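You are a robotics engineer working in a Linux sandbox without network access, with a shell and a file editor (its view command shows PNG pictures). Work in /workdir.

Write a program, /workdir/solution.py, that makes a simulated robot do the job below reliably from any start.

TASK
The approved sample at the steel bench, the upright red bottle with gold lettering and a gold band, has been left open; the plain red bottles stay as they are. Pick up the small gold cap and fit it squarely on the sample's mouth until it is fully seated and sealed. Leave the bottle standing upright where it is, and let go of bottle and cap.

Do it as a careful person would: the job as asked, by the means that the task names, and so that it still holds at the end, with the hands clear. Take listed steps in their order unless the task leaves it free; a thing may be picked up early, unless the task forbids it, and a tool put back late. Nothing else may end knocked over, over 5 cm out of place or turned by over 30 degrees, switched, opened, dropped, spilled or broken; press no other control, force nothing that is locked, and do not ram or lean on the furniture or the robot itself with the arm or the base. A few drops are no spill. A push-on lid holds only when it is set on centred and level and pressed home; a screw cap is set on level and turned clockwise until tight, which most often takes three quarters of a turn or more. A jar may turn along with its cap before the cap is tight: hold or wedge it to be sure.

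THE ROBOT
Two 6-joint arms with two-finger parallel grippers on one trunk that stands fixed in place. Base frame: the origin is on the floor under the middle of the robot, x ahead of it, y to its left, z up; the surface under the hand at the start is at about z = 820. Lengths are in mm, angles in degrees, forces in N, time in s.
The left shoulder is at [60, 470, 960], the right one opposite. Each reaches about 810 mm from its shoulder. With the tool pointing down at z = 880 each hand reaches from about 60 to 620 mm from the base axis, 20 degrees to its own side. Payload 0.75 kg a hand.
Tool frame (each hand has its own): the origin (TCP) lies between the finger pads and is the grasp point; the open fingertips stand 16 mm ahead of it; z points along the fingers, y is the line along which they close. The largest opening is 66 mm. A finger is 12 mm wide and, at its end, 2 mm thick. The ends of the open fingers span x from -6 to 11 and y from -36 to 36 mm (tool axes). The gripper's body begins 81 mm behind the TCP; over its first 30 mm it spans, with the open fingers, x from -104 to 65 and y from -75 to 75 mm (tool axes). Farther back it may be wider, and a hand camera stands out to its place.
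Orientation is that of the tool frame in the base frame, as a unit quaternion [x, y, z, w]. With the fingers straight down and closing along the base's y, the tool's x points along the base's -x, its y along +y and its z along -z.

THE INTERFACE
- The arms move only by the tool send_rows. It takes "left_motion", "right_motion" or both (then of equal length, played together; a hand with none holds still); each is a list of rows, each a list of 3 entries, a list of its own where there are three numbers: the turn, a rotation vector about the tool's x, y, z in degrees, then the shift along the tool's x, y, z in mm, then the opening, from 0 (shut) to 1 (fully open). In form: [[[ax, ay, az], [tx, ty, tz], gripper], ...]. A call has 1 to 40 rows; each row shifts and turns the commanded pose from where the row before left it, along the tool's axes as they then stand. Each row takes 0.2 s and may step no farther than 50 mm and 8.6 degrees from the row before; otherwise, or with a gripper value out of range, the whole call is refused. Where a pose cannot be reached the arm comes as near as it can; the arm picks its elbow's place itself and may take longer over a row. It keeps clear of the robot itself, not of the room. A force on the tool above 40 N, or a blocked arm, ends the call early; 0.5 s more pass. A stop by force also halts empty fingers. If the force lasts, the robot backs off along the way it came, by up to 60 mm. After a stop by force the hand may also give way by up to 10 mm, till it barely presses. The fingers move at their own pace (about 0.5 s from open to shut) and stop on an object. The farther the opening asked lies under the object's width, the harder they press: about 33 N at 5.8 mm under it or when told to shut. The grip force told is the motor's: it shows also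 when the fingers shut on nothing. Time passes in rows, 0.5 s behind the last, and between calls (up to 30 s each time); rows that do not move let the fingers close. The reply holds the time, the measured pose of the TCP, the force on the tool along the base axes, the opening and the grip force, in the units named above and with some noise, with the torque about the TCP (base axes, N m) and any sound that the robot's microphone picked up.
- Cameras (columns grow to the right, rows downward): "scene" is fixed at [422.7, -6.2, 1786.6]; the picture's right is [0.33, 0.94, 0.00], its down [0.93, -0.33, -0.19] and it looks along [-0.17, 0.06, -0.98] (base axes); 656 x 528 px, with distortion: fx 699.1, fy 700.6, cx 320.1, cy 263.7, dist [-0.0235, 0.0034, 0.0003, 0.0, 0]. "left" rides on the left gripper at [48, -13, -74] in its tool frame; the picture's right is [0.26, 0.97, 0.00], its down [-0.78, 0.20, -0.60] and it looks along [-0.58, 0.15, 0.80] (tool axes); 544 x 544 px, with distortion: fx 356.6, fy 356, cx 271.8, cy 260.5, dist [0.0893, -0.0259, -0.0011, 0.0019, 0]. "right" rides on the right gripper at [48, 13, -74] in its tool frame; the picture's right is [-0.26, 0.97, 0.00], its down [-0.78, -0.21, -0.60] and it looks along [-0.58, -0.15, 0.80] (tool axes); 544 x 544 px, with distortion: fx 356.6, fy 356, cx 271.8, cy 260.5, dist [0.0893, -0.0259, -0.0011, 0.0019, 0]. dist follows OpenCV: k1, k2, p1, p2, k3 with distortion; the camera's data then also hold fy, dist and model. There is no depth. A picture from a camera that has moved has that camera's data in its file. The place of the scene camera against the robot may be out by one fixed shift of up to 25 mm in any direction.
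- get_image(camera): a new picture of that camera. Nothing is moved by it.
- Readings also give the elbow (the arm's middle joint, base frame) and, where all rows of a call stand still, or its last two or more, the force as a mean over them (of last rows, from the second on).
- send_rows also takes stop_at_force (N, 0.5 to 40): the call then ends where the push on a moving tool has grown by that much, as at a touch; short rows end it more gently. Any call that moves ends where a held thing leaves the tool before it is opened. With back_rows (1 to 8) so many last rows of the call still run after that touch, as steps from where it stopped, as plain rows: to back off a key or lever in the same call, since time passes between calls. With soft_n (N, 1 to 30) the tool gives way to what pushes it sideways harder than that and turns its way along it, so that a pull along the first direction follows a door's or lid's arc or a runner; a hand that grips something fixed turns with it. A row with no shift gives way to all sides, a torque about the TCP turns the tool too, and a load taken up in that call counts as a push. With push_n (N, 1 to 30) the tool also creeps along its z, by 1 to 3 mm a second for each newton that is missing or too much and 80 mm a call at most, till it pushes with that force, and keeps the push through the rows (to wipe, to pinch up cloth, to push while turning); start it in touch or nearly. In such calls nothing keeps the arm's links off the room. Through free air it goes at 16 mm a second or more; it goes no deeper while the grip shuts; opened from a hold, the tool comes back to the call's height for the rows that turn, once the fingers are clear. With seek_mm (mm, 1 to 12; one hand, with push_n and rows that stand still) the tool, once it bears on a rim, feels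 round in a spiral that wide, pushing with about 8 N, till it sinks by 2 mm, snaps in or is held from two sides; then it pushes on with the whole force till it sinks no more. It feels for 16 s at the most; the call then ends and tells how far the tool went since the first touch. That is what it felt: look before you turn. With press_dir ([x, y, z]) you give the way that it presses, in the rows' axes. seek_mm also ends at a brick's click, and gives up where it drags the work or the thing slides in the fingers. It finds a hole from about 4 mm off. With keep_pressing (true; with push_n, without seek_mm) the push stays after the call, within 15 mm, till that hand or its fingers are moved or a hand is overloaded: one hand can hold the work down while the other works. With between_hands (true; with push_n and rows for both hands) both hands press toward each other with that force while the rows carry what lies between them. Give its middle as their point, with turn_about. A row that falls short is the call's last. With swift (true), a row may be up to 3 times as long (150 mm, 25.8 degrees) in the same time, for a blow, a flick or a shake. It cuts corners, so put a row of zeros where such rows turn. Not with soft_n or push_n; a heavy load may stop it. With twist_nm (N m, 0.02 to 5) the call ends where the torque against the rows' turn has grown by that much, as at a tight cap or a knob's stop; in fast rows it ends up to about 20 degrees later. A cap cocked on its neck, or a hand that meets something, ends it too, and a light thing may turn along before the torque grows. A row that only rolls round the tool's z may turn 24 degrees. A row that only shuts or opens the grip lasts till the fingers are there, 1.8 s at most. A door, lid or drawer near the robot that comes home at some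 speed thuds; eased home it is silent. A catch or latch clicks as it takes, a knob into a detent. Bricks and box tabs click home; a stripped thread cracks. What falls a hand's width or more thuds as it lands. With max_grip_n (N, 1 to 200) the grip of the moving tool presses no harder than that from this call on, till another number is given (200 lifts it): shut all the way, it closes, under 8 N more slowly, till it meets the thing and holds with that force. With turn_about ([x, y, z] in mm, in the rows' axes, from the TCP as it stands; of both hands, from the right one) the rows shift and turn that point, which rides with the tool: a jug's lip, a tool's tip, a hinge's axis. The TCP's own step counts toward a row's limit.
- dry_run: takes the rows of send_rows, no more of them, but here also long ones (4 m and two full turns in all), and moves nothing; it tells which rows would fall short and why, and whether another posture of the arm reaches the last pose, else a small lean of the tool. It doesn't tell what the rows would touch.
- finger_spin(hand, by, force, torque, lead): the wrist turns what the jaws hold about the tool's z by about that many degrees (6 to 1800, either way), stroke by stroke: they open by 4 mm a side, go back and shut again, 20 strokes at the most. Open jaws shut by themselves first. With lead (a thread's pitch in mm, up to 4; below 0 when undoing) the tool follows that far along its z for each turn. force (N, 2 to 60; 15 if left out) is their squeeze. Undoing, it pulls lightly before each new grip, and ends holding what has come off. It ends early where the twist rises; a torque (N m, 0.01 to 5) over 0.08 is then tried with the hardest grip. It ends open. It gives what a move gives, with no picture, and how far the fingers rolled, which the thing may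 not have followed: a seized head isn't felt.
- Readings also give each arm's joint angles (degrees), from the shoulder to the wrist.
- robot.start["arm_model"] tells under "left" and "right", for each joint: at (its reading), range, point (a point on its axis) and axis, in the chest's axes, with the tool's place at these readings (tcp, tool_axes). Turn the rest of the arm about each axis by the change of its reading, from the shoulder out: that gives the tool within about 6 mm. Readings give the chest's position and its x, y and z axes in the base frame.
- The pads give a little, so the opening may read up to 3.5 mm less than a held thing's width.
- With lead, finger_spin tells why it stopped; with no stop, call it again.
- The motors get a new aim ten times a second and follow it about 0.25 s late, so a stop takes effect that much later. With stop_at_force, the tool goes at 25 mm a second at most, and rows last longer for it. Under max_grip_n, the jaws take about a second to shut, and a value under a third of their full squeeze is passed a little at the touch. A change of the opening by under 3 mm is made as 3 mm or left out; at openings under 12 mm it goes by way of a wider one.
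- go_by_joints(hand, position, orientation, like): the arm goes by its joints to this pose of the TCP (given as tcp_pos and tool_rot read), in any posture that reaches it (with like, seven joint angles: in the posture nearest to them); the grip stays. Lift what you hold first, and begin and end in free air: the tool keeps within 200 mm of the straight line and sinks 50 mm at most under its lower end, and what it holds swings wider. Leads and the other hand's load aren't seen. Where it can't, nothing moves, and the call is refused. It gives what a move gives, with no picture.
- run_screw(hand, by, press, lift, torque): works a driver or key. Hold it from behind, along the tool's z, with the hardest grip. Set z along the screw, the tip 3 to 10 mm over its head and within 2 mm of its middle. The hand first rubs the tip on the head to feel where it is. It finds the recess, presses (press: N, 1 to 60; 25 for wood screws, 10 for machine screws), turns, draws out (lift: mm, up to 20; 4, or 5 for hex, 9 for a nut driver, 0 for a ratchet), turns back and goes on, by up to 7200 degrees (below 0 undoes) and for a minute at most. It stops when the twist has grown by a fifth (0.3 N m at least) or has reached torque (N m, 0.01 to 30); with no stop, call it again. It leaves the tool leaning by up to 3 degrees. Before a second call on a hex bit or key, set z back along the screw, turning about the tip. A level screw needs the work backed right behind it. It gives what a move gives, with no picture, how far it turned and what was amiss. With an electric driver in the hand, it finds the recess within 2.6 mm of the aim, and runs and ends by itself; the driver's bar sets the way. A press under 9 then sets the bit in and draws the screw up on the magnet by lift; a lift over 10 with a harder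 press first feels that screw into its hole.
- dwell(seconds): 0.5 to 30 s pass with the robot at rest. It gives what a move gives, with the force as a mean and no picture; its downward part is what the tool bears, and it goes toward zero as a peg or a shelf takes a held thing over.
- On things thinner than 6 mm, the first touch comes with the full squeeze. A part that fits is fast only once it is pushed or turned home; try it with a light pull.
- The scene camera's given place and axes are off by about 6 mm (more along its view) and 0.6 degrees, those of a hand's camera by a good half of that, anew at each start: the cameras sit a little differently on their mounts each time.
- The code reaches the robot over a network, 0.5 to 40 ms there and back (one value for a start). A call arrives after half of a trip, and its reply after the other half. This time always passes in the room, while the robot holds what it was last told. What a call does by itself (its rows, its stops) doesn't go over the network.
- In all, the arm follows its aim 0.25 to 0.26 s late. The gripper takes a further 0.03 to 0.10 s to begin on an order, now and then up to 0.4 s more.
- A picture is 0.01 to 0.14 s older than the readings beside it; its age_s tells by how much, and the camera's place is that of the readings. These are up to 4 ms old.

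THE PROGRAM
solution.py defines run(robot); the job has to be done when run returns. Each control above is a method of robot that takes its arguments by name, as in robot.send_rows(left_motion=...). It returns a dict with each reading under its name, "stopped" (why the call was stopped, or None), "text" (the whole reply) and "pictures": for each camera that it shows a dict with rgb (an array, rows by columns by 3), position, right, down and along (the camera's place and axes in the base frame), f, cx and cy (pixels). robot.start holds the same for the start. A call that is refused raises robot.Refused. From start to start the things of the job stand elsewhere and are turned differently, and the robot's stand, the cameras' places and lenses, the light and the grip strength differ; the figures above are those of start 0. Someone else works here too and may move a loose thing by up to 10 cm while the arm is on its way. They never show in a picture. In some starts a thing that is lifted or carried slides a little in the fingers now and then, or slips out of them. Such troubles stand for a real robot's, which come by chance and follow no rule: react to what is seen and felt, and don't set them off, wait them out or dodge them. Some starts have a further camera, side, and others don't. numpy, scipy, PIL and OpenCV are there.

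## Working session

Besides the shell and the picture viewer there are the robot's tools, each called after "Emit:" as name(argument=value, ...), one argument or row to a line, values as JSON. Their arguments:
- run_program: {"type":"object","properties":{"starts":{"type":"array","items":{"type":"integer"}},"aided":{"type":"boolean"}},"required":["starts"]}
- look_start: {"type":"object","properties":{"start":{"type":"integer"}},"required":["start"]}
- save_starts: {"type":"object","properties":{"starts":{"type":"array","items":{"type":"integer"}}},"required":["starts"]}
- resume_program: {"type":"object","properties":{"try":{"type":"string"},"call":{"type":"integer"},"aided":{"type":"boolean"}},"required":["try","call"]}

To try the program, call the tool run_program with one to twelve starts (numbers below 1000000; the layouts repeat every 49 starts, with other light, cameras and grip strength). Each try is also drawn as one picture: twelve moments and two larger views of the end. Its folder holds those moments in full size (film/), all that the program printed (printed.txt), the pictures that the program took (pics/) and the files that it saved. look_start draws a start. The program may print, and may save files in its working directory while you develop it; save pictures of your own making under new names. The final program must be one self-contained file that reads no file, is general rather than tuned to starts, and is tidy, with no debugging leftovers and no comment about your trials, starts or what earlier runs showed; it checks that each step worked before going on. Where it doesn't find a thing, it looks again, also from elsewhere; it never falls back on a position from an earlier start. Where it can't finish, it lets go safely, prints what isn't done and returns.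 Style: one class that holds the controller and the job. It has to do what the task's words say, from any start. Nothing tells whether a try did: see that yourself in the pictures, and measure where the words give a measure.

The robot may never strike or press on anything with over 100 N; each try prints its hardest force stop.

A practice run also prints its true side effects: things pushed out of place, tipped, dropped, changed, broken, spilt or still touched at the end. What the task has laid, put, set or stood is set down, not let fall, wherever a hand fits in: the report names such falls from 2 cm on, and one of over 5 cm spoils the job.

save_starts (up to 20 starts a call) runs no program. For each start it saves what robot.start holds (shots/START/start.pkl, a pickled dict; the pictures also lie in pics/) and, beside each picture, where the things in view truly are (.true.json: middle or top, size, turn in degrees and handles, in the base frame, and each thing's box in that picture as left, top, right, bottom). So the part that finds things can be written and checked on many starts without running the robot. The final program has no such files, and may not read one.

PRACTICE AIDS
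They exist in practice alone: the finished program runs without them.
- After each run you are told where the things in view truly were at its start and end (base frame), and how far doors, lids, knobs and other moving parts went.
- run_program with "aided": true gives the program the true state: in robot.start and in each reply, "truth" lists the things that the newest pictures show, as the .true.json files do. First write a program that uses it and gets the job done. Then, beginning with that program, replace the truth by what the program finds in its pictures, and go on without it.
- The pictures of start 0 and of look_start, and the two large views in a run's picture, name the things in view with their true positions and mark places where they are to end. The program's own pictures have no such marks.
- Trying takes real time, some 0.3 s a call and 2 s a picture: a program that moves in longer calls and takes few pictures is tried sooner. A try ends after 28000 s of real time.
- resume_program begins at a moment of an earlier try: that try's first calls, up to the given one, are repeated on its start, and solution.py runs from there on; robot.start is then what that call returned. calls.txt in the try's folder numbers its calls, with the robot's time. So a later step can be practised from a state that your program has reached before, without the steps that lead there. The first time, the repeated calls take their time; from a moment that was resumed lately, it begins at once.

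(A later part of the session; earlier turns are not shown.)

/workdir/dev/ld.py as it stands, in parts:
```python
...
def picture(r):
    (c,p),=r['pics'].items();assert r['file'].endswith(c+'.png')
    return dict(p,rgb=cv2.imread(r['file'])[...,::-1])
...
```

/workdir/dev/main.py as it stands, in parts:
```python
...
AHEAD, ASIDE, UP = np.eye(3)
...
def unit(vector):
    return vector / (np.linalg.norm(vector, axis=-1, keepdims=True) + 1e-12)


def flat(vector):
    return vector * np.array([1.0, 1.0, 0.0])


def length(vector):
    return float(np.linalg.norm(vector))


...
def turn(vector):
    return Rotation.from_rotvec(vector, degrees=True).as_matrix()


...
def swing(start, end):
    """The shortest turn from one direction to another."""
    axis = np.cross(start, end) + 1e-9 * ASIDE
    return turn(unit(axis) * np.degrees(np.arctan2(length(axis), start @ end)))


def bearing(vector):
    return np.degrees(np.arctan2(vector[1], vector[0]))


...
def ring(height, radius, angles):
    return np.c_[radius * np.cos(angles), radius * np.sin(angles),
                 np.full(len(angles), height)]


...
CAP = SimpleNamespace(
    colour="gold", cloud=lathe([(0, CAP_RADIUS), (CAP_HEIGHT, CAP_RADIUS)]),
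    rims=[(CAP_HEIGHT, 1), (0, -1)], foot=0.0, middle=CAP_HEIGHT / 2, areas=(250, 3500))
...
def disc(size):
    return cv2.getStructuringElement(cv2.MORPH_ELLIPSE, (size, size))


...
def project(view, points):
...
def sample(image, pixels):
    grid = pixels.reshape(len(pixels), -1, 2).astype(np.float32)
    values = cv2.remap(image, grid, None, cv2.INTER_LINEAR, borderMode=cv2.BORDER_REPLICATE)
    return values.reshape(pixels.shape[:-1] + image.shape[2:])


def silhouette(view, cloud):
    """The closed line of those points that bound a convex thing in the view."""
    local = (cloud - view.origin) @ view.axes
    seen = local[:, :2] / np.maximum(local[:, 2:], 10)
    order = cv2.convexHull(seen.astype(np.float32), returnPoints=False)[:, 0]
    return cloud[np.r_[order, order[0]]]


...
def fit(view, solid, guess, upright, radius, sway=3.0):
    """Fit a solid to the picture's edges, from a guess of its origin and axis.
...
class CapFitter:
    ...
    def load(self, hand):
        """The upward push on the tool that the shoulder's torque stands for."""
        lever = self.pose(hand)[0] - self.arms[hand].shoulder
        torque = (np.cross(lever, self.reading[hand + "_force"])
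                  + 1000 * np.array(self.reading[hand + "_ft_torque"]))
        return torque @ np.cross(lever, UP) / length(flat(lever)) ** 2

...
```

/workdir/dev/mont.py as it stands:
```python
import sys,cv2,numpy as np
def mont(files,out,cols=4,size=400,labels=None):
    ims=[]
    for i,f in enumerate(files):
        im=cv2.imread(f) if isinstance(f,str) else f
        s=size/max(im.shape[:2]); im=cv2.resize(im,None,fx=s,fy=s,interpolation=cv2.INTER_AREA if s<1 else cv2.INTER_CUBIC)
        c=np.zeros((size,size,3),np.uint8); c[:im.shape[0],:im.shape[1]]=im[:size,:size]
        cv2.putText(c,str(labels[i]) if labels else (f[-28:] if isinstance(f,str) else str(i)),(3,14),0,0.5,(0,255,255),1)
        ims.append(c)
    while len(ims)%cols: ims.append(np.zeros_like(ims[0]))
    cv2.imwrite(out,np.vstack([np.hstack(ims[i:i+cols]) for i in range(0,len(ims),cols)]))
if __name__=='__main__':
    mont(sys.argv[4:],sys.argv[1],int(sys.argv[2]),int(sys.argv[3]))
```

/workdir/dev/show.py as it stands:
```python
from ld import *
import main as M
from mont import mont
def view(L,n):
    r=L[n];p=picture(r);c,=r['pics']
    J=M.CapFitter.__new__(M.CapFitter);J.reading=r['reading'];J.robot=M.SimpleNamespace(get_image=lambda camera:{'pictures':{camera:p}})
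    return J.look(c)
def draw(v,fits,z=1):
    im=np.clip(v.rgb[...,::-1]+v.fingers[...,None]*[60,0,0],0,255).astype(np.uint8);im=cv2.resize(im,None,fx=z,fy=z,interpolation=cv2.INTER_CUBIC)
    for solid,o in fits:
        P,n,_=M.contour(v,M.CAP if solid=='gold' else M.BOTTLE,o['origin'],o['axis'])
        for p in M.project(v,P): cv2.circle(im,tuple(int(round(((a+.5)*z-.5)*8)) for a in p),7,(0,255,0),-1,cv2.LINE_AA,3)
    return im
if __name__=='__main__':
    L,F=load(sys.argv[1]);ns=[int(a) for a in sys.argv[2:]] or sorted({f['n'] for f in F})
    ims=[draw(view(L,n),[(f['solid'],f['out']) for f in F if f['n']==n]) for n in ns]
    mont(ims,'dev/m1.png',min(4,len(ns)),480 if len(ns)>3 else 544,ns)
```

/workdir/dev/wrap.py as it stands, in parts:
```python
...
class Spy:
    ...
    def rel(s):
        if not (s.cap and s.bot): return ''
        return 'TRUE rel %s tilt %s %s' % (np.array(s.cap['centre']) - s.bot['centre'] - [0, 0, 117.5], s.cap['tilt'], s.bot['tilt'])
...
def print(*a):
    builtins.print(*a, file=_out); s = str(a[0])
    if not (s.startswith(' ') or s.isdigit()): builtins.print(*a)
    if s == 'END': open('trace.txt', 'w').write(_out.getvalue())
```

View /workdir/dev/m1.png

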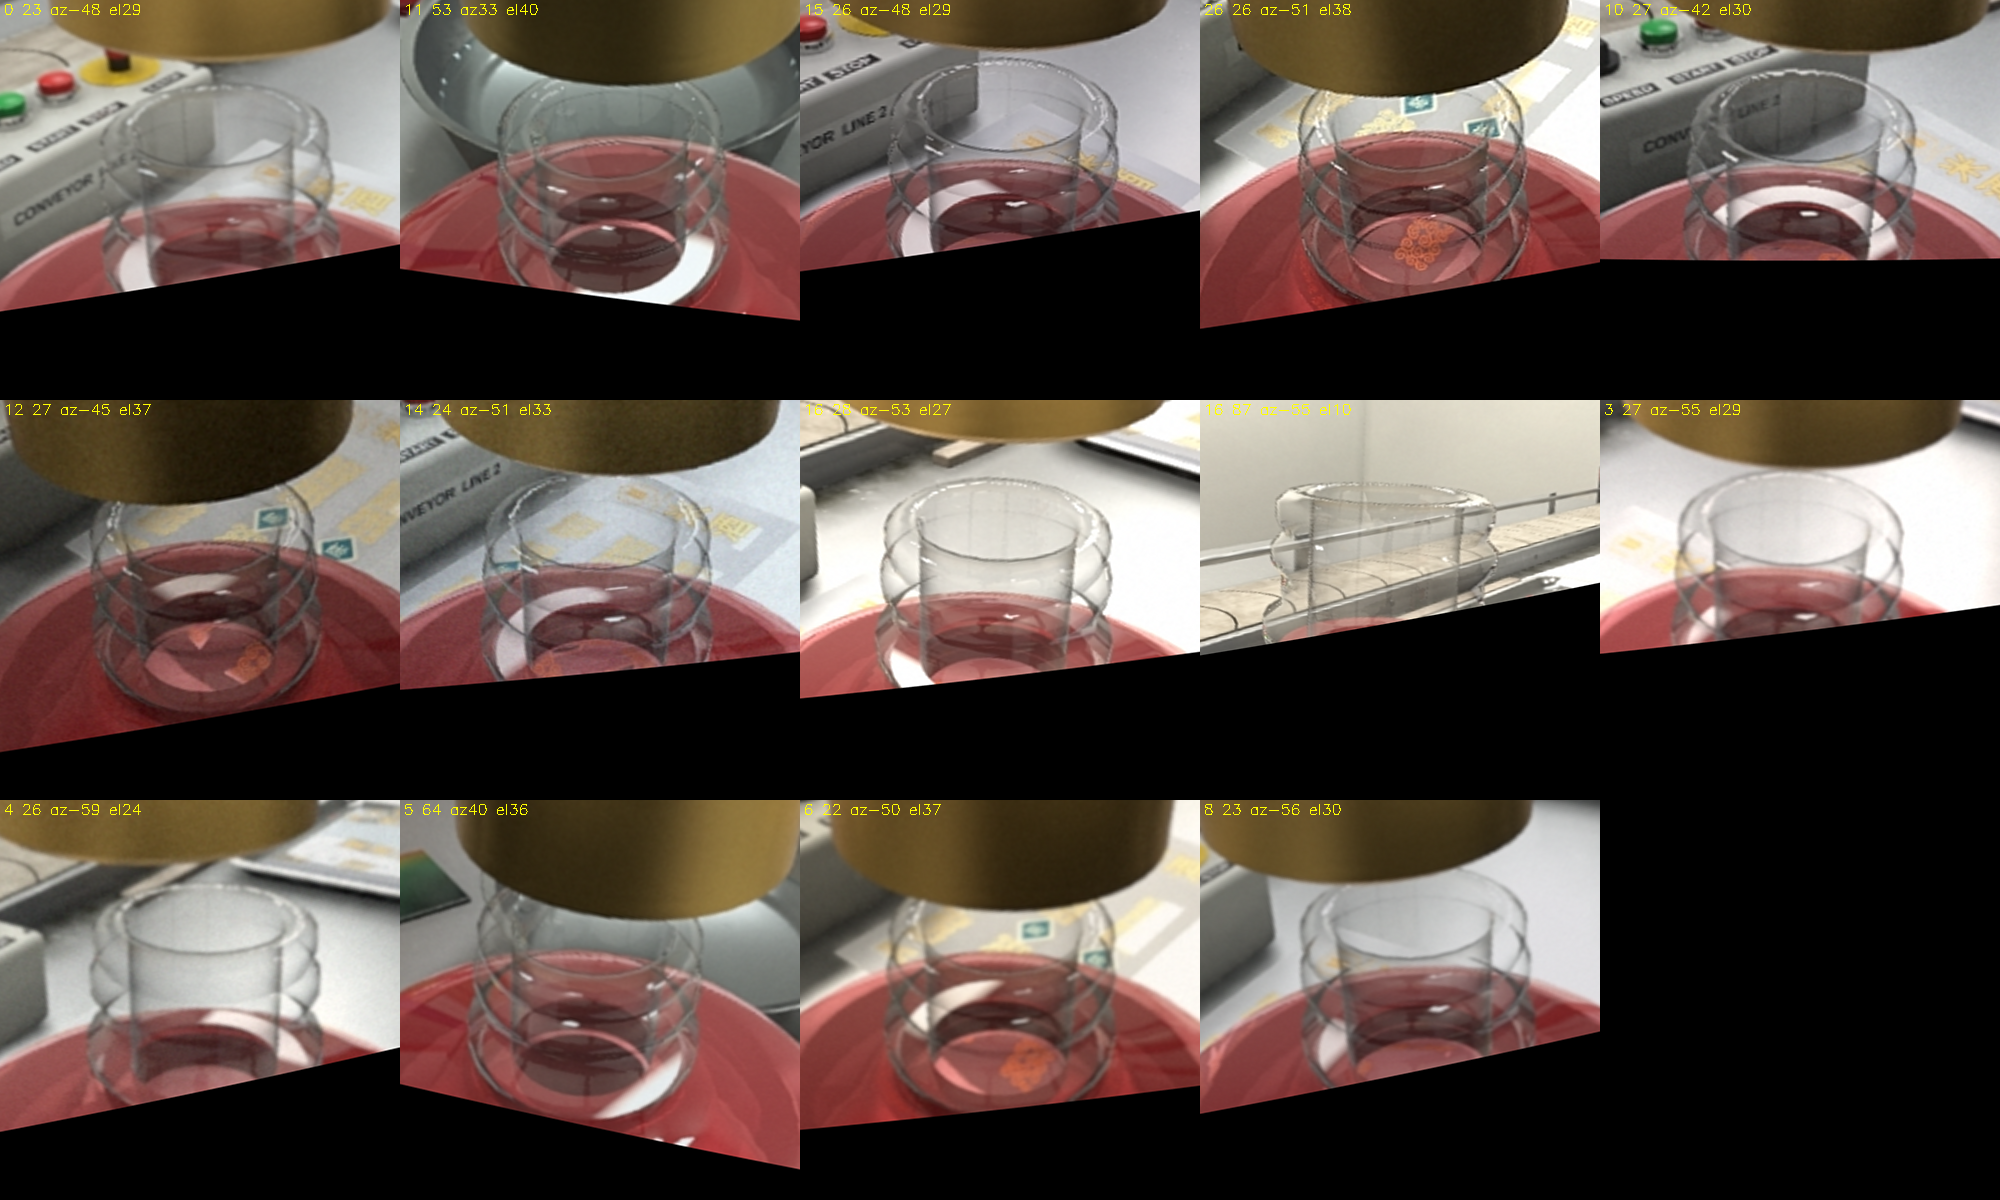

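```bash
cd /workdir && cat > dev/nk.py <<'E'
from show import *
from main import *
import glob,time
from scipy.optimize import minimize
def ridges(v,cap,sig=1.0):
    grey=cv2.GaussianBlur(np.log(v.rgb.mean(2)+20),(0,0),sig)
    H=np.dstack([cv2.Sobel(grey,-1,*o) for o in ((2,0),(1,1),(0,2))])/4
    rim=project(v,silhouette(v,cap['origin']+CAP.cloud@swing(UP,cap['axis']).T))
    hid=np.ones_like(grey);hid[1:-1,1:-1]=0
    hid=cv2.dilate(cv2.fillConvexPoly(hid,rim.astype(np.int32),1),disc(9))
    size=np.sqrt(cv2.GaussianBlur((H**2)@np.float32([1,2,1]),(0,0),2.5))
    return H/(size+0.004)[...,None]*(1-hid)[...,None]
MODEL=np.array([-2.3,11.3,2.0, -9.3,11.7,2.0, -20,12.5,2.5, -1.2,10.6,-1.2, 9.5])
RANGES=[(50,140),(50,110),(40,115),(0,70)]
def lines(v,o,ax,model,ranges=RANGES):
    A=swing(UP,ax);eye=(v.origin-o)@A;b=np.radians(bearing(eye));P=[];N=[];tag=[]
    for i,((z,R,a),(lo,hi)) in enumerate(zip(model[:12].reshape(4,3),ranges)):
        d=np.arange(lo+2,hi,4);an=b+np.radians(np.r_[d,-d]);C=ring(z,R,an)
        n=unit(np.cross(ring(0,1,an+np.pi/2),eye-C));P.append(C+a*n);N.append(n);tag+=[(i,x) for x in np.r_[d,d]]
    for z in np.arange(-19,-2,1.0):
        an=b+np.array([-1,1])*np.arccos(model[12]/length(eye[:2]));P.append(ring(z,model[12],an));N.append(ring(0,1,an));tag+=[(4,z)]*2
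    P=o+np.vstack(P)@A.T;N=np.vstack(N)@A.T
    return P,unit(project(v,P+.1*N)-project(v,P)),tag
def resp(v,H,P,n):
    return (sample(H,project(v,P))*np.c_[n[:,0]**2,2*n[:,0]*n[:,1],n[:,1]**2]).sum(-1)
def fitneck(v,H,o,ax,model,coarse=True):
    ray=unit(o-v.origin);side=unit(np.cross(UP,ray));B=np.array([side,np.cross(ray,side),ray]);lead=0
    if coarse:
        P,n,_=lines(v,o,ax,model)
        G=np.stack(np.meshgrid(np.arange(-8,8.1,.3),np.arange(-5,5.1,.4),[-5,-2.5,0,2.5,5]),-1).reshape(-1,3)
        S=resp(v,H,P[::2]+(G@B)[:,None],n[::2]).mean(1);k=S.argmax();o=o+G[k]@B
        lead=S[k]/S[np.hypot(*((G-G[k])[:,:2]*(1,.6)).T)>1.5].max()
    def pose(x):
        R=turn(x[3]*2*side+x[4]*.6*ray);return o-10*ax+(x[:3]*(.1,.2,.8))@B+10*R@ax,R@ax
    f=lambda x:-resp(v,H,*lines(v,*pose(x),model)[:2]).mean()
    r=minimize(f,np.zeros(5),method='Nelder-Mead',options=dict(initial_simplex=np.r_[np.zeros((1,5)),2*np.eye(5)],xatol=.05,fatol=1e-3))
    return (*pose(r.x),-r.fun,lead)
def data(pat='runs/0[01][349]_*'):
    D=[]
    for run in sorted(glob.glob(pat)):
        try:L,F=load(run)
        except Exception: continue
        C=[r for r in L if 'gap' in r and r['cap'] and np.hypot(*rel(r)[:2])<10]
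        for r in C[:8]:
            k=r['n']-1;v=view(L,k);f=[f for f in F if f['n']==k][0];c=vars(fit(v,CAP,f['guess'],f['up'],8,8))
            D.append(SimpleNamespace(run=run[5:],k=k,v=v,cap=c,T=rel(r),H=ridges(v,c),o=c['origin']-rel(r),ax=swing(r['axis'],UP)@c['axis'],gap=r['gap'],tilt=r['cap']['tilt']))
    return D
if __name__=='__main__':
    np.set_printoptions(precision=2)
    D=data();print(len(D));model=MODEL.copy()
    for it in range(5):
        for d in D: d.fo,d.fax,d.s,d.lead=fitneck(d.v,d.H,d.o,d.ax,model)
        G=[d for d in D if length(np.cross(d.fo-d.o,unit(d.o-d.v.origin)))<2.5][::2]
        print(it,len(G),np.mean([d.s for d in D]),np.percentile([d.lead for d in D],[0,10,50]),model,flush=True)
        if it==4:break
        f=lambda m:-np.mean([resp(d.v,d.H,*lines(d.v,d.fo,d.fax,m)[:2]).mean() for d in G])
        model=minimize(f,model,method='BFGS',options=dict(eps=.03,maxiter=15)).x
    R={}
    for d in G:
        P,n,tag=lines(d.v,d.fo,d.fax,model,[(0,180)]*4)
        for t,x in zip(tag,resp(d.v,d.H,P,n)):
            if x!=0:R.setdefault(t,[]).append(x)
    for i in range(5): print(i,' '.join('%d:%.1f'%(t[1],np.mean(x)) for t,x in sorted(R.items())[::2] if t[0]==i))
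    for d in D:
        ray=unit(d.o-d.v.origin);side=unit(np.cross(UP,ray));B=np.array([side,np.cross(ray,side),ray])
        print(d.run,d.k,d.T,B@(d.fo-d.o),np.degrees([(d.fax-d.ax)@side,(d.fax-d.ax)@unit(flat(ray))]),'%.2f %.2f'%(d.s,d.lead))
E
time OMP_NUM_THREADS=1 python3 dev/nk.py
```

```text
65
0 23 0.31645581702309084 [1.   1.06 1.24] [ -2.3  11.3   2.   -9.3  11.7   2.  -20.   12.5   2.5  -1.2  10.6  -1.2   9.5]
1 25 0.35205919332930924 [1.   1.1  1.27] [ -2.35  11.35   2.03  -9.24  11.67   1.94 -20.06  12.49   2.48  -1.42  10.58  -1.36   9.39]
2 27 0.3859157937982695 [1.01 1.07 1.37] [ -2.39  11.41   2.07  -9.19  11.63   1.89 -20.08  12.49   2.48  -1.52  10.58  -1.44   9.2 ]
3 27 0.38669698259427665 [1.   1.07 1.31] [ -2.4   11.42   2.07  -9.18  11.6    1.86 -20.09  12.48   2.47  -1.56  10.58  -1.47   9.15]
4 26 0.3920186012722029 [1.02 1.06 1.32] [ -2.39  11.42   2.07  -9.17  11.6    1.85 -20.09  12.48   2.47  -1.58  10.59  -1.47   9.14]
0 2:-0.2 10:-0.0 18:-0.0 26:-0.0 34:0.2 42:0.3 50:0.4 58:0.5 66:0.7 74:0.7 82:0.6 90:0.6 98:0.4 106:0.5 114:0.5 122:0.5 130:0.4 138:0.4 146:0.4 154:0.1 162:0.0 170:0.1 178:-0.0
1 6:0.4 14:0.2 22:0.2 30:0.1 38:0.1 46:0.2 54:0.5 62:0.6 70:0.8 78:0.5 86:-0.0 94:-0.0 102:-0.2 110:-0.0 118:-0.0 126:0.0 134:-0.0 142:0.0 150:-0.2 158:-0.1 166:0.1 174:0.0
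2 2:-0.0 10:0.2 18:0.3 26:0.3 34:0.5 42:0.7 50:0.6 58:0.6 66:0.1 74:-0.1 82:0.2 90:0.2 98:0.3 106:0.2 114:0.0 122:-0.1 130:0.1 138:0.1 146:0.0 154:0.2 162:0.2 170:0.1 178:0.1
3 6:1.1 14:1.0 22:1.0 30:1.0 38:0.9 46:0.7 54:0.3 62:0.1 70:0.2 78:0.3 86:0.3 94:0.2 102:0.2 110:0.2 118:0.2 126:0.1 134:0.0 142:0.0 150:-0.1 158:-0.2 166:-0.1 174:0.1
4 -19:-0.0 -17:-0.0 -15:0.4 -13:0.5 -11:0.6 -9:0.6 -7:0.8 -5:0.8 -3:0.7
009_start0 25 [ 1.   0.  14.5] [-1.79 -0.2   3.44] [1.86 1.46] 0.47 1.32
009_start0 28 [-4.  -3.  16.5] [-1.51 -0.8   2.7 ] [2.02 2.96] 0.46 1.42
009_start0 42 [-4.  -3.  11.5] [-0.97 -0.21  5.83] [-0.06 -0.27] 0.21 1.06
009_start0 54 [-4.  -2.   9.5] [-1.12  1.83 -1.93] [ 1.66 -5.22] 0.40 1.19
009_start0 58 [-3.  -4.   0.5] [-0.48  2.04 -1.51] [ 1.43 -8.54] 0.35 1.27
009_start0 63 [-3.  -2.  16.5] [-1.41 -0.61  2.92] [1.92 2.19] 0.43 1.42
009_start0 66 [-4.  -4.  17.5] [-1.5   0.16  0.96] [ 2.2  -0.52] 0.43 1.24
009_start0 76 [-4.  -3.  11.5] [-1.43  2.88  0.98] [ 1.86 -1.46] 0.38 1.02
009_start7 24 [ 4.   4.  12.5] [1.52 0.73 1.16] [-0.39 -1.4 ] 0.39 1.66
009_start7 27 [ 3.   1.  14.5] [0.71 0.06 1.1 ] [ 0.48 -1.77] 0.37 1.33
009_start7 30 [-2.  -1.   9.5] [-1.22  0.03 -4.08] [-0.44 -1.39] 0.21 1.11
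009_start7 34 [-1.  -2.   0.5] [ 3.61 -4.41  0.54] [2.03 0.51] 0.14 1.02
009_start7 39 [-2.  -2.  14.5] [-0.17  0.63  2.72] [ 0.04 -0.28] 0.37 1.48
009_start7 42 [ 0.   0.  16.5] [0.22 0.02 1.22] [ 1.2  -0.86] 0.37 1.12
009_start7 47 [-2.  -1.  10.5] [-0.39  0.15  4.39] [0.46 0.43] 0.29 1.28
009_start7 51 [ 0.  -2.  -0.5] [ 2.31 -5.43  3.6 ] [-2.43  2.32] 0.16 1.09
013_start0 23 [-2.  -1.  15.5] [-1.71 -0.78  0.39] [-0.04 -0.72] 0.46 1.69
013_start0 27 [ 1.   1.  15.5] [-0.52  0.04 -0.14] [1.01 0.37] 0.52 2.04
013_start0 32 [0.  1.  9.5] [-0.11 -0.52  3.22] [0.51 2.49] 0.47 1.47
013_start11 53 [ 2.  -3.  18.5] [-1.21  0.41  0.09] [-0.87  1.96] 0.37 1.62
013_start11 59 [1.  1.  8.5] [-0.47 -0.37  3.72] [ 0.71 -0.32] 0.34 1.24
013_start15 26 [-1.   2.  17.5] [-0.92 -2.97  5.3 ] [ 0.47 -0.17] 0.21 1.13
013_start15 29 [ 0.  -2.  17.5] [-0.48  0.77  4.65] [-0.32  0.51] 0.38 1.54
013_start15 32 [ 0.  -1.  14.5] [-0.21  0.19  0.57] [ 1.34 -2.49] 0.49 1.06
013_start15 36 [ 0.  -2.  15.5] [-0.18  0.57  1.68] [ 2.46 -2.65] 0.43 1.04
013_start15 40 [ 0.  -2.   9.5] [-0.01  0.08  1.07] [-0.67 -1.84] 0.46 1.83
013_start15 52 [-1.  -2.  14.5] [-0.24  0.45  1.58] [-0.47 -2.74] 0.50 1.32
013_start15 55 [ 0.  -2.  16.5] [-0.52 -4.47  1.11] [ 2.64 -3.25] 0.24 1.17
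013_start15 58 [ 0.  -2.  16.5] [-1.57  0.76  6.65] [-1.51 -1.99] 0.31 1.13
013_start26 23 [ 7.   4.  13.5] [-0.93  0.43  1.  ] [ 0.46 -1.03] 0.39 1.47
013_start26 26 [ 1.  -1.  15.5] [-1.25  0.82  0.73] [-0.28 -2.31] 0.46 1.48
013_start26 30 [1.  0.  7.5] [-0.14 -0.3   2.86] [-0.26 -0.96] 0.33 1.34
014_start10 24 [ 5.   4.  13.5] [-0.68 -4.1   5.23] [-0.19 -3.58] 0.32 1.03
014_start10 27 [-1.  -2.  17.5] [-0.64  0.59  0.82] [ 0.04 -2.29] 0.49 1.45
014_start10 31 [ 0.  -2.  17.5] [ 0.19 -0.18  3.96] [1.84 3.02] 0.37 1.21
014_start10 34 [ 0.  -2.  16.5] [-0.38  2.68  3.99] [-0.5   2.55] 0.31 1.08
014_start10 39 [-1.  -2.   8.5] [-0.64  0.67  0.78] [ 1.16 -6.08] 0.42 1.32
014_start12 24 [-3.   8.  10.5] [ 0.22  1.46 -1.39] [-0.2   2.96] 0.19 1.02
014_start12 27 [ 1.   2.  15.5] [-0.08  0.12  1.35] [ 0.68 -1.79] 0.39 1.21
014_start12 31 [0.  2.  8.5] [-0.14 -0.39  3.34] [ 0.5  -0.38] 0.28 1.36
014_start14 24 [-1.   0.  16.5] [ 0.32 -0.61  3.03] [ 0.35 -0.31] 0.33 1.25
014_start14 28 [-1.  -1.   8.5] [-0.63 -0.58  2.97] [-0.64 -0.8 ] 0.44 1.62
014_start16 25 [ 6.   3.  15.5] [ 0.79 -0.56 -0.04] [-0.2  -1.35] 0.59 2.14
014_start16 28 [ 1.  -1.  16.5] [ 0.17 -0.05 -0.05] [-0.1  -0.98] 0.58 2.02
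014_start16 32 [ 2.  -1.   9.5] [ 0.53  0.31 -0.86] [ 0.1  -3.22] 0.56 1.31
014_start16 46 [ 0.  -3.  16.5] [0.26 2.8  7.32] [-0.29  0.51] 0.55 2.22
014_start16 50 [ 1.   0.  20.5] [ 2.46  3.43 -1.21] [-0.17 -0.17] 0.32 1.88
014_start16 53 [ 6.   3.  15.5] [1.93 4.16 2.38] [-0.51  0.47] 0.29 1.21
014_start16 56 [ 3.   1.  16.5] [1.99 2.59 1.97] [0.27 1.32] 0.41 1.24
014_start16 61 [3.  0.  8.5] [1.76 1.04 6.24] [0.16 1.78] 0.29 1.62
014_start3 24 [ 3.   8.  14.5] [ 0.88 -0.04  0.73] [ 0.3  -3.66] 0.51 1.56
014_start3 27 [ 1.   0.  15.5] [1.   0.1  1.26] [ 0.49 -2.11] 0.52 1.63
014_start3 34 [ 1.  -1.   9.5] [0.53 0.53 1.18] [ 1.46 -2.31] 0.47 1.67
014_start4 26 [ 4.   4.  13.5] [-0.71 -0.68  2.96] [0.02 2.23] 0.59 1.07
014_start4 29 [ 1.  -1.  15.5] [-0.24 -0.54  2.44] [0.22 2.61] 0.50 1.36
014_start4 33 [ 2.  -1.   7.5] [-0.29 -0.06  4.03] [-0.57  1.74] 0.46 1.05
014_start5 61 [-8.   2.  14.5] [ 0.58 -0.88  0.87] [-0.59 -2.69] 0.35 1.26
014_start5 64 [ 1.  -3.  13.5] [ 0.87 -0.04  0.69] [-2.35 -3.21] 0.35 1.32
014_start5 69 [-1.  -1.   4.5] [ 0.67 -4.83 -5.19] [0.28 0.94] 0.21 1.30
014_start6 22 [ 0.   0.  13.5] [-0.37  2.92  1.46] [-0.66  1.81] 0.32 1.19
014_start6 25 [ 0.  -1.  15.5] [ 0.67 -0.09  1.05] [-0.47 -3.16] 0.42 1.25
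014_start6 30 [ 1.  -1.   7.5] [ 0.45 -0.09  3.44] [-0.18 -3.91] 0.39 1.52
014_start8 23 [ 4.   1.  13.5] [-1.5   0.82  0.07] [ 0.09 -3.23] 0.54 1.60
014_start8 26 [ 2.  -1.  15.5] [-1.1   0.35  0.67] [-0.07 -3.09] 0.53 1.44
014_start8 31 [ 1.  -1.   7.5] [-0.12 -0.43  1.75] [ 1.27 -0.85] 0.45 1.54
real	2m18.464s
user	2m12.659s
sys	0m6.861s
```

```bash
cd /workdir && cat > dev/t4.py <<'E'
from nk import *
ims=[];lab=[]
for run,k in [('014_start16',28),('014_start16',61),('014_start16',92),('014_start4',33),('013_start26',30),('014_start16',78)]:
    L,F=load('runs/'+run);r=L[k+1];v=view(L,k);f=[f for f in F if f['n']==k][0]['out']
    H=ridges(v,f);m,ax,s,_=fitneck(v,H,f['origin']-rel(r),swing(r['axis'],UP)@f['axis'],MODEL)
    n=unit(np.cross(ax,m-v.origin))
    g=np.linspace(-16.5,16.5,661);P=m-10*ax-g[None,:,None]*n-g[:,None,None]*ax
    raw=picture(L[k])['rgb'].astype(np.float32)
    im=cv2.remap(raw,project(v,P).astype(np.float32),None,cv2.INTER_CUBIC)[...,::-1].clip(0,255).astype(np.uint8).copy()
    Q=lines(v,m,ax,MODEL)[0];w=np.cross(n,ax);Q=v.origin+(Q-v.origin)*(((m-v.origin)@w)/((Q-v.origin)@w))[:,None]-(m-10*ax)
    for q in Q: cv2.circle(im,(int(330-20*q@n),int(330-20*q@ax)),1,(0,200,0),-1)
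    for x in (-15,-10,-5,0,5,10,15):
        for z in (5,0,-5,-10,-15,-20,-25): cv2.circle(im,(330+20*x,330-20*(z+10)),2,(255,0,0),-1)
    ims.append(im);lab.append(run+' %d'%k)
mont(ims,'dev/m1.png',3,661,lab)
E
python3 dev/t4.py
```

```text
(no output)
```

View /workdir/dev/m1.png

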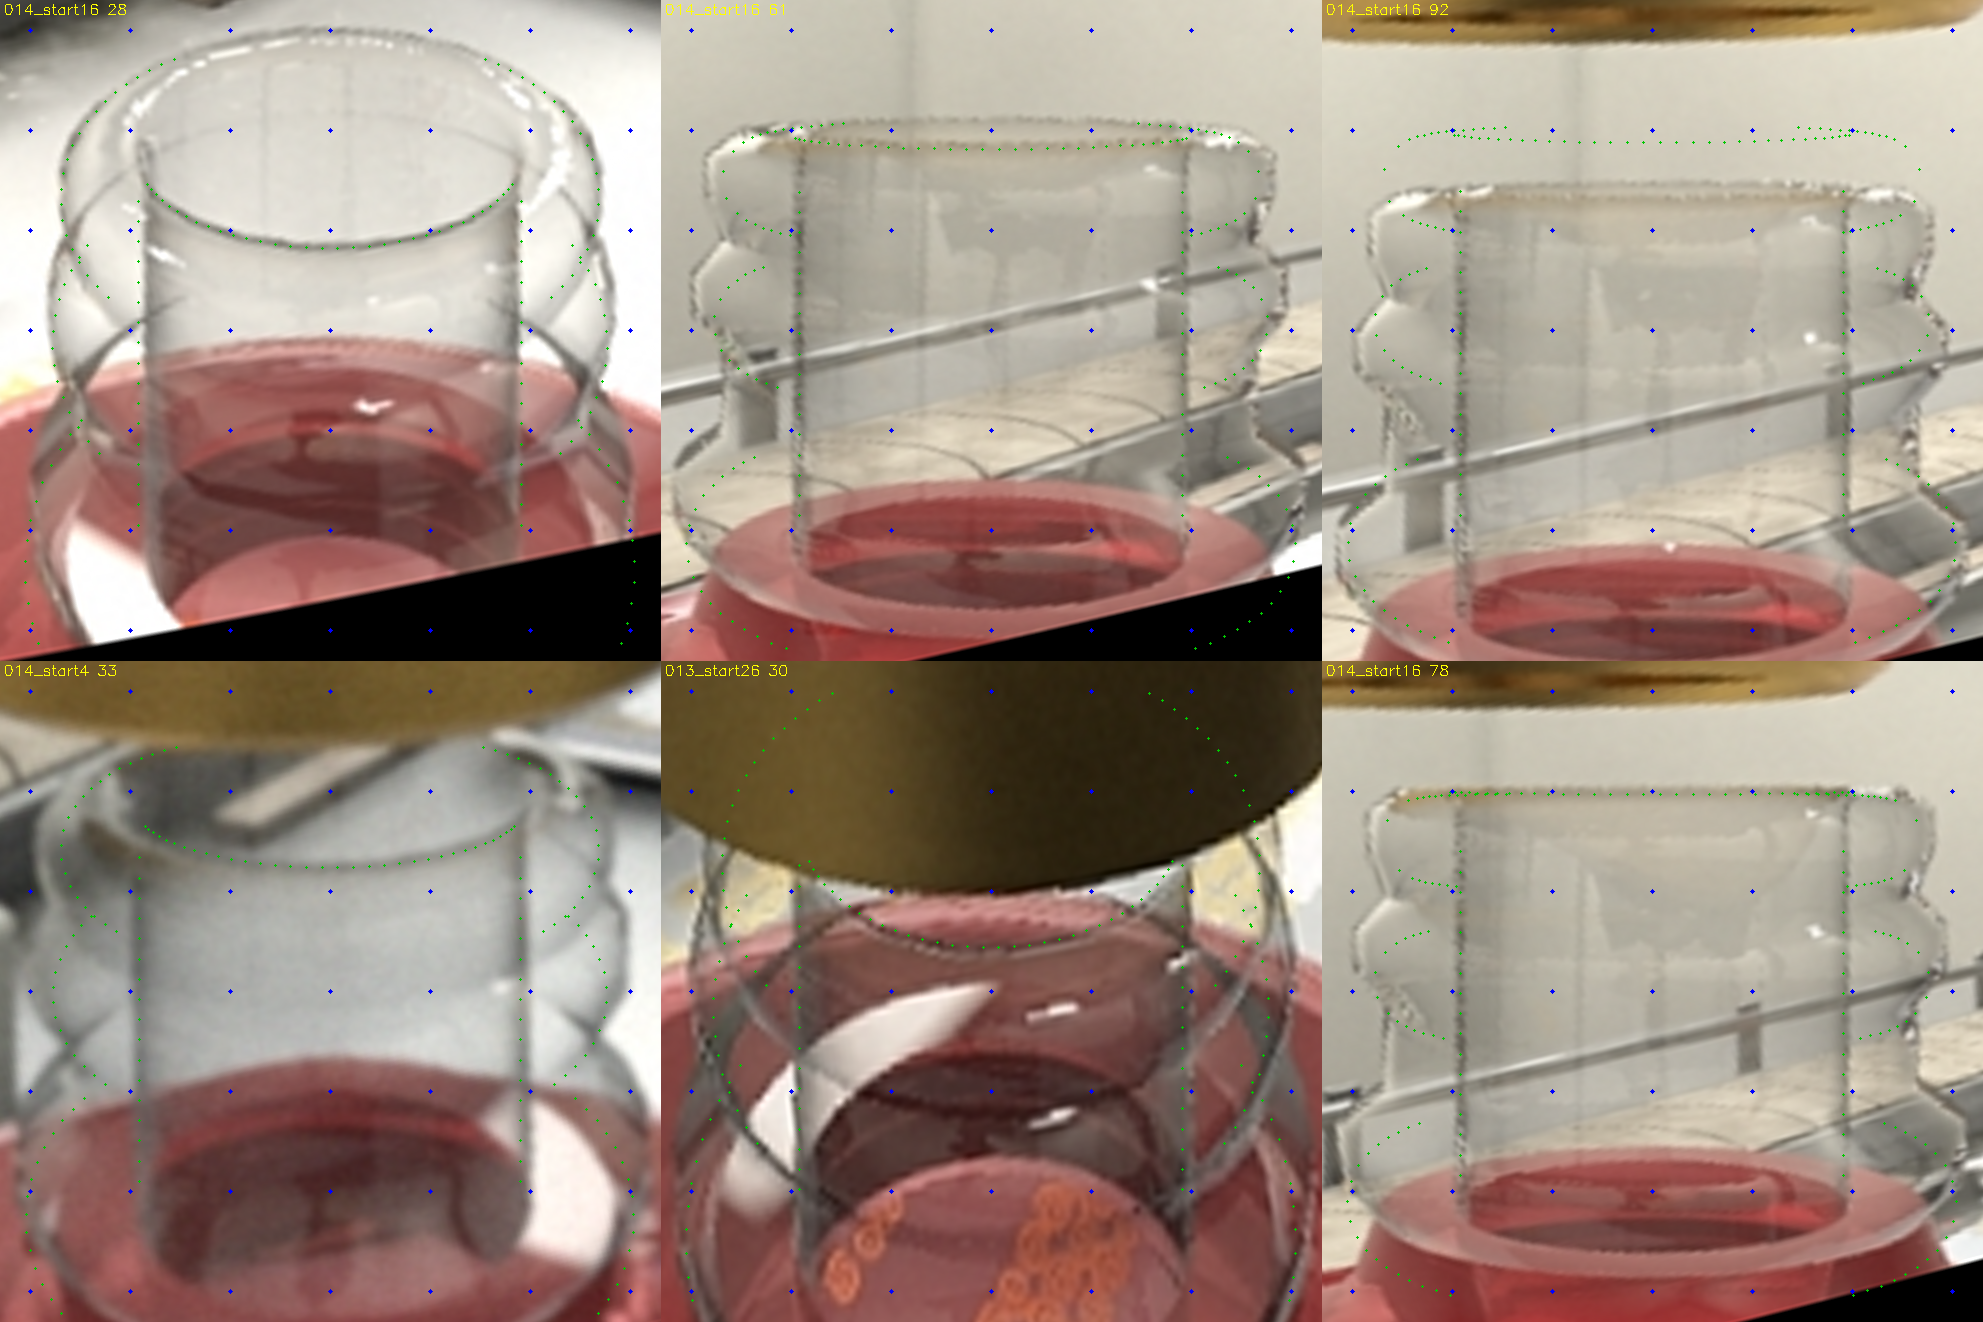

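```bash
cd /workdir && cat > dev/nk.py <<'E'
from show import *
from main import *
import glob,time,itertools
from scipy.optimize import minimize
def ridges(v,cap,sig=1.0):
    grey=cv2.GaussianBlur(np.log(v.rgb.mean(2)+20),(0,0),sig)
    H=np.dstack([cv2.Sobel(grey,-1,*o) for o in ((2,0),(1,1),(0,2))])/4
    rim=project(v,silhouette(v,cap['origin']+CAP.cloud@swing(UP,cap['axis']).T))
    hid=np.ones_like(grey);hid[1:-1,1:-1]=0
    hid=cv2.dilate(cv2.fillConvexPoly(hid,rim.astype(np.int32),1),disc(9))
    size=np.sqrt(cv2.GaussianBlur((H**2)@np.float32([1,2,1]),(0,0),2.5))
    return H/(size+0.003)[...,None]*(1-hid)[...,None]
MODEL=np.array([(-20.5,9.5),(-.8,9.5),(0,10.3),(0,12.6),(-1.6,14),(-3.7,13.9),(-5.2,13),(-6.6,14.4),(-8.1,14.8),(-9.6,14.3),(-10.8,13.2),(-14.4,13.2),(-16.2,15.6),(-20,15.6),(-21,14.3)])
def lines(v,o,ax,model,marks=None,step=1.2):
    A=swing(UP,ax);eye=(v.origin-o)@A
    z,r=model.T
    cos=(r[1:]*np.diff(z)-np.diff(r)*(z[1:]-eye[2]))/(np.diff(z)*length(eye[:2])-1e-9)
    phi=np.repeat(np.arccos(np.clip(cos,-1,1)),2);z,r=np.repeat(model,2,0)[1:-1].T
    if marks is None:
        ds=np.sqrt(np.diff(z)**2+np.diff(r)**2+(np.diff(phi)*r[1:]*.6)**2);ds[::2]*=abs(cos)<1
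        ds*=KEEP
        way=np.r_[0,np.cumsum(ds)]
        marks=np.interp(np.arange(step/2,way[-1],step),way,np.arange(len(way)))
    def at(m):
        Z,R,F=(np.interp(m,np.arange(len(z)),c) for c in (z,r,phi))
        return o+ring(np.r_[Z,Z],np.r_[R,R],np.radians(bearing(eye))+np.r_[F,-F])@A.T
    P=at(marks);t=unit(project(v,at(marks+1e-3))-project(v,P))
    return P,np.c_[t[:,1],-t[:,0]],marks
KEEP=np.ones(27)
def resp(v,H,P,n):
    return (sample(H,project(v,P))*np.c_[n[:,0]**2,2*n[:,0]*n[:,1],n[:,1]**2]).sum(-1)
ST=np.array(list(itertools.product((0,-1,1),repeat=5)))
def fitneck(v,H,o,ax,model,coarse=True):
    ray=unit(o-v.origin);side=unit(np.cross(UP,ray));B=np.array([side,np.cross(ray,side),ray]);lead=0
    def score(G,step):
        P,n,_=lines(v,o,ax,model,step=step);c=o-10*ax
        R=turn(G[:,3:4]*side+G[:,4:5]*unit(flat(ray)));S=resp(v,H,c+(P-c)@R.transpose(0,2,1)+(G[:,:3]@B)[:,None],n).mean(1)
        k=S.argmax();return S,k,c+G[k,:3]@B+10*R[k]@ax,R[k]@ax
    if coarse:
        G=np.stack(np.meshgrid(np.arange(-8,8.1,.4),np.arange(-5,5.1,.5),[-3,0,3],[0],[-2.5,0,2.5]),-1).reshape(-1,5)
        S,k,o,ax=score(G,2.5)
        lead=S[k]/S[np.hypot(*((G-G[k])[:,:2]*(1,.6)).T)>1.5].max()
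    for s in np.geomspace(1,.15,10):
        S,k,o,ax=score(ST*(.2,.3,1.2,1.5,1)*s,1.0)
    return o,ax,S[k],lead
def data(pat='runs/0[01][349]_*'):
    D=[]
    for run in sorted(glob.glob(pat)):
        try:L,F=load(run)
        except Exception: continue
        C=[r for r in L if 'gap' in r and r['cap'] and np.hypot(*rel(r)[:2])<10]
        for r in C[:8]:
            k=r['n']-1;v=view(L,k);f=[f for f in F if f['n']==k][0];c=vars(fit(v,CAP,f['guess'],f['up'],8,8))
            D.append(SimpleNamespace(run=run[5:],k=k,v=v,cap=c,T=rel(r),H=ridges(v,c),o=c['origin']-rel(r),ax=swing(r['axis'],UP)@c['axis'],gap=r['gap'],tilt=r['cap']['tilt']))
    return D
def report(D):
    for d in D:
        ray=unit(d.o-d.v.origin);side=unit(np.cross(UP,ray));B=np.array([side,unit(flat(ray)),UP])
        print(d.run,d.k,d.T[2],B@(swing(d.fax,UP)@(d.cap['origin']-d.fo)-d.T),np.degrees([(d.fax-d.ax)@side,(d.fax-d.ax)@unit(flat(ray))]).round(1),'%.2f %.2f'%(d.s,d.lead))
if __name__=='__main__':
    np.set_printoptions(precision=2)
    D=data();print(len(D));model=MODEL.copy()
    for it in range(5):
        for d in D: d.fo,d.fax,d.s,d.lead=fitneck(d.v,d.H,d.o,d.ax,model)
        G=[d for d in D if length(np.cross(d.fo-d.o,unit(d.o-d.v.origin)))<2.5]
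        print(it,len(G),np.mean([d.s for d in D]),np.percentile([d.lead for d in D],[0,10,50]),model.round(2).tolist(),flush=True)
        R={}
        for d in G:
            P,n,d.marks=lines(d.v,d.fo,d.fax,model)
            for t,x in zip(np.r_[d.marks,d.marks].astype(int),resp(d.v,d.H,P,n)):
                if x!=0:R.setdefault(t,[]).append(x)
        print(' '.join('%d:%.1f(%d)'%(t,np.mean(x),len(x)/len(G)) for t,x in sorted(R.items())))
        if it==4:break
        f=lambda m:-np.mean([resp(d.v,d.H,*lines(d.v,d.fo,d.fax,m.reshape(-1,2),d.marks)[:2]).mean() for d in G])+.002*((m-MODEL.ravel())**2).sum()
        model=minimize(f,model.ravel(),method='BFGS',options=dict(eps=.02,maxiter=12)).x.reshape(-1,2)
    report(D)
E
time OMP_NUM_THREADS=1 python3 dev/nk.py
```

```text
65
0 48 0.26781589359809904 [1.   1.03 1.22] [[-20.5, 9.5], [-0.8, 9.5], [0.0, 10.3], [0.0, 12.6], [-1.6, 14.0], [-3.7, 13.9], [-5.2, 13.0], [-6.6, 14.4], [-8.1, 14.8], [-9.6, 14.3], [-10.8, 13.2], [-14.4, 13.2], [-16.2, 15.6], [-20.0, 15.6], [-21.0, 14.3]]
0:0.5(29) 1:0.1(5) 2:0.1(1) 3:0.1(14) 5:0.5(6) 6:0.3(2) 7:0.7(6) 8:0.7(3) 9:0.6(4) 10:0.5(2) 11:0.0(11) 12:0.3(2) 13:0.5(6) 14:0.6(2) 15:0.4(5) 16:0.5(2) 17:0.4(7) 18:0.2(2) 19:0.3(9) 20:0.4(5) 21:0.4(14) 22:0.6(3) 23:0.3(16) 24:0.1(5) 25:0.4(8) 26:0.1(0)
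1 48 0.26781589359809904 [1.   1.03 1.22] [[-20.5, 9.5], [-0.8, 9.5], [0.0, 10.3], [0.0, 12.6], [-1.6, 14.0], [-3.7, 13.9], [-5.2, 13.0], [-6.6, 14.4], [-8.1, 14.8], [-9.6, 14.3], [-10.8, 13.2], [-14.4, 13.2], [-16.2, 15.6], [-20.0, 15.6], [-21.0, 14.3]]
0:0.5(29) 1:0.1(5) 2:0.1(1) 3:0.1(14) 5:0.5(6) 6:0.3(2) 7:0.7(6) 8:0.7(3) 9:0.6(4) 10:0.5(2) 11:0.0(11) 12:0.3(2) 13:0.5(6) 14:0.6(2) 15:0.4(5) 16:0.5(2) 17:0.4(7) 18:0.2(2) 19:0.3(9) 20:0.4(5) 21:0.4(14) 22:0.6(3) 23:0.3(16) 24:0.1(5) 25:0.4(8) 26:0.1(0)
2 48 0.26781589359809904 [1.   1.03 1.22] [[-20.5, 9.5], [-0.8, 9.5], [0.0, 10.3], [0.0, 12.6], [-1.6, 14.0], [-3.7, 13.9], [-5.2, 13.0], [-6.6, 14.4], [-8.1, 14.8], [-9.6, 14.3], [-10.8, 13.2], [-14.4, 13.2], [-16.2, 15.6], [-20.0, 15.6], [-21.0, 14.3]]
0:0.5(29) 1:0.1(5) 2:0.1(1) 3:0.1(14) 5:0.5(6) 6:0.3(2) 7:0.7(6) 8:0.7(3) 9:0.6(4) 10:0.5(2) 11:0.0(11) 12:0.3(2) 13:0.5(6) 14:0.6(2) 15:0.4(5) 16:0.5(2) 17:0.4(7) 18:0.2(2) 19:0.3(9) 20:0.4(5) 21:0.4(14) 22:0.6(3) 23:0.3(16) 24:0.1(5) 25:0.4(8) 26:0.1(0)
3 48 0.26781589359809904 [1.   1.03 1.22] [[-20.5, 9.5], [-0.8, 9.5], [0.0, 10.3], [0.0, 12.6], [-1.6, 14.0], [-3.7, 13.9], [-5.2, 13.0], [-6.6, 14.4], [-8.1, 14.8], [-9.6, 14.3], [-10.8, 13.2], [-14.4, 13.2], [-16.2, 15.6], [-20.0, 15.6], [-21.0, 14.3]]
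0:0.5(29) 1:0.1(5) 2:0.1(1) 3:0.1(14) 5:0.5(6) 6:0.3(2) 7:0.7(6) 8:0.7(3) 9:0.6(4) 10:0.5(2) 11:0.0(11) 12:0.3(2) 13:0.5(6) 14:0.6(2) 15:0.4(5) 16:0.5(2) 17:0.4(7) 18:0.2(2) 19:0.3(9) 20:0.4(5) 21:0.4(14) 22:0.6(3) 23:0.3(16) 24:0.1(5) 25:0.4(8) 26:0.1(0)
4 48 0.26781589359809904 [1.   1.03 1.22] [[-20.5, 9.5], [-0.8, 9.5], [0.0, 10.3], [0.0, 12.6], [-1.6, 14.0], [-3.7, 13.9], [-5.2, 13.0], [-6.6, 14.4], [-8.1, 14.8], [-9.6, 14.3], [-10.8, 13.2], [-14.4, 13.2], [-16.2, 15.6], [-20.0, 15.6], [-21.0, 14.3]]
0:0.5(29) 1:0.1(5) 2:0.1(1) 3:0.1(14) 5:0.5(6) 6:0.3(2) 7:0.7(6) 8:0.7(3) 9:0.6(4) 10:0.5(2) 11:0.0(11) 12:0.3(2) 13:0.5(6) 14:0.6(2) 15:0.4(5) 16:0.5(2) 17:0.4(7) 18:0.2(2) 19:0.3(9) 20:0.4(5) 21:0.4(14) 22:0.6(3) 23:0.3(16) 24:0.1(5) 25:0.4(8) 26:0.1(0)
009_start0 25 14.5 [ 1.84 -6.4   0.31] [-0.8  1.8] 0.31 1.82
009_start0 28 16.5 [ 0.58 -6.72  0.77] [1.7 3.3] 0.28 1.34
009_start0 42 11.5 [ 0.73 -0.6  -2.38] [-1.   2.6] 0.20 1.03
009_start0 54 9.5 [-0.17 -3.5   0.51] [ 4.4 -1.6] 0.28 1.12
009_start0 58 0.5 [ 1.57 -4.47 -4.6 ] [-3.3  3.6] 0.15 1.03
009_start0 63 16.5 [-0.45 -1.19 -0.67] [2.6 1.4] 0.20 1.48
009_start0 66 17.5 [ 1.18 -7.34  0.82] [0.4 2.3] 0.31 1.56
009_start0 76 11.5 [ 2.22 -8.09 -0.25] [-1.6  5.2] 0.31 1.28
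009_start7 24 12.5 [-3.    5.84 -1.63] [0.6 3.2] 0.16 1.01
009_start7 27 14.5 [-0.83  1.03 -1.94] [-1.3  1.2] 0.17 1.16
009_start7 30 9.5 [-0.96  3.62  2.06] [ 1.4 -0.3] 0.18 1.07
009_start7 34 0.5 [-0.16 -1.   -2.08] [0.3 1.8] 0.12 1.07
009_start7 39 14.5 [ 0.69 -5.1   1.34] [0.5 3.7] 0.31 1.10
009_start7 42 16.5 [ 2.28 -1.33  1.8 ] [-1.6 -0. ] 0.17 1.13
009_start7 47 10.5 [-0.39  2.91  1.6 ] [0.6 0.9] 0.16 1.16
009_start7 51 -0.5 [-0.14 -0.74 -2.13] [1.2 0.7] 0.12 1.14
013_start0 23 15.5 [ 0.58 -6.57  2.99] [0.9 2.4] 0.36 1.60
013_start0 27 15.5 [-0.04 -4.46  2.16] [-0.3  0.4] 0.29 1.80
013_start0 32 9.5 [-0.52 -5.67  2.8 ] [ 0.3 -1.2] 0.33 1.87
013_start11 53 18.5 [-3.02 -4.14  4.55] [ 3.1 -1.9] 0.19 1.07
013_start11 59 8.5 [ 0.01 -4.58  1.67] [0.  3.1] 0.30 1.41
013_start15 26 17.5 [ 0.47 -1.29 -2.22] [2.2 0.8] 0.22 1.27
013_start15 29 17.5 [ 0.68 -6.57  0.62] [-0.3 -1.1] 0.34 1.93
013_start15 32 14.5 [ 0.53 -5.23  1.75] [1.7 2.7] 0.35 1.64
013_start15 36 15.5 [4.23 5.57 0.74] [-2.2  1.1] 0.20 1.02
013_start15 40 9.5 [ 0.58 -5.09  2.51] [-1.1 -0.6] 0.26 1.00
013_start15 52 14.5 [-1.12  2.41 -0.9 ] [ 2.2 -1. ] 0.19 1.02
013_start15 55 16.5 [2.35 1.49 4.99] [-0.5 -1.4] 0.21 1.16
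013_start15 58 16.5 [2.29 0.9  5.64] [ 1.9 -0.5] 0.17 1.18
013_start26 23 13.5 [ 2.25 -1.77  1.19] [-2.7  0. ] 0.20 1.37
013_start26 26 15.5 [ 0.53 -5.35  2.56] [-0.   1.3] 0.29 1.48
013_start26 30 7.5 [0.34 4.13 1.46] [ 2.4 -0.3] 0.14 1.06
014_start10 24 13.5 [ 4.47 -0.41  3.02] [-0.1  1.5] 0.17 1.03
014_start10 27 17.5 [-0.41  1.94 -0.73] [ 2.7 -1.7] 0.30 1.05
014_start10 31 17.5 [ 0.77 -6.32  1.63] [1.7 3. ] 0.31 1.25
014_start10 34 16.5 [ 0.62 -6.85  1.47] [ 2.  -2.6] 0.33 1.05
014_start10 39 8.5 [ 1.45 -2.41  1.25] [-2.1 -1.7] 0.25 1.99
014_start12 24 10.5 [-7.02  0.97  3.21] [ 4.8 -1. ] 0.15 1.01
014_start12 27 15.5 [-0.88 -5.36  2.74] [0.7 2.7] 0.33 1.16
014_start12 31 8.5 [-2.06  1.32  5.45] [ 2.5 -1.1] 0.18 1.05
014_start14 24 16.5 [ 0.06 -5.79  2.51] [0.1 1.5] 0.26 1.36
014_start14 28 8.5 [ 1.86  0.58 -0.47] [-1.6  1. ] 0.20 1.22
014_start16 25 15.5 [-0.19 -5.13  2.35] [0.1 1.6] 0.50 2.03
014_start16 28 16.5 [ 0.56 -4.52  2.53] [-0.1  0.5] 0.48 1.84
014_start16 32 9.5 [-0.1  -3.74  2.08] [ 0.  -1.7] 0.41 1.69
014_start16 46 16.5 [-6.31  1.37 -3.63] [3.7 2.4] 0.16 1.13
014_start16 50 20.5 [-0.37 -7.26 -1.98] [-0.1  4.1] 0.24 1.03
014_start16 53 15.5 [-0.65  1.89 -3.21] [1.  2.3] 0.20 1.05
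014_start16 56 16.5 [-0.72  1.05 -4.56] [ 0.6 -0.4] 0.16 1.15
014_start16 61 8.5 [-1.36  0.84 -0.08] [-0.5 -1.7] 0.28 1.05
014_start3 24 14.5 [-0.06 -4.72  1.99] [0.2 0.5] 0.40 2.02
014_start3 27 15.5 [-0.5  -4.2   2.81] [1.1 0. ] 0.34 1.87
014_start3 34 9.5 [ 0.05 -5.04  1.67] [0.4 1.4] 0.38 1.37
014_start4 26 13.5 [ 0.65 -4.98  2.59] [ 0.2 -2.8] 0.47 1.58
014_start4 29 15.5 [ 0.2  -4.65  2.24] [ 0.2 -2.2] 0.40 1.94
014_start4 33 7.5 [ 0.29 -6.72  2.43] [-0.2 -2.2] 0.35 1.04
014_start5 61 14.5 [ 0.56 -4.31  2.03] [-0.2  1.7] 0.35 1.68
014_start5 64 13.5 [ 0.25 -4.23  1.82] [-0.8  2.8] 0.30 1.18
014_start5 69 4.5 [ 0.16 -4.07  0.92] [-3.6  3.6] 0.17 1.20
014_start6 22 13.5 [ 0.57 -6.08  2.74] [-0.4  0.2] 0.30 1.30
014_start6 25 15.5 [-0.36 -5.84  4.12] [-0.4 -0.7] 0.31 1.33
014_start6 30 7.5 [ 1.02 -0.3  -0.54] [-2.2 -0.5] 0.20 1.42
014_start8 23 13.5 [ 0.78 -5.33  1.65] [0.1 1. ] 0.38 2.30
014_start8 26 15.5 [ 0.13 -5.87  2.46] [0.2 0.7] 0.34 1.72
014_start8 31 7.5 [-0.36 -5.32  2.72] [-0.2  0.4] 0.35 1.64
real	2m5.259s
user	1m59.739s
sys	0m6.705s
```

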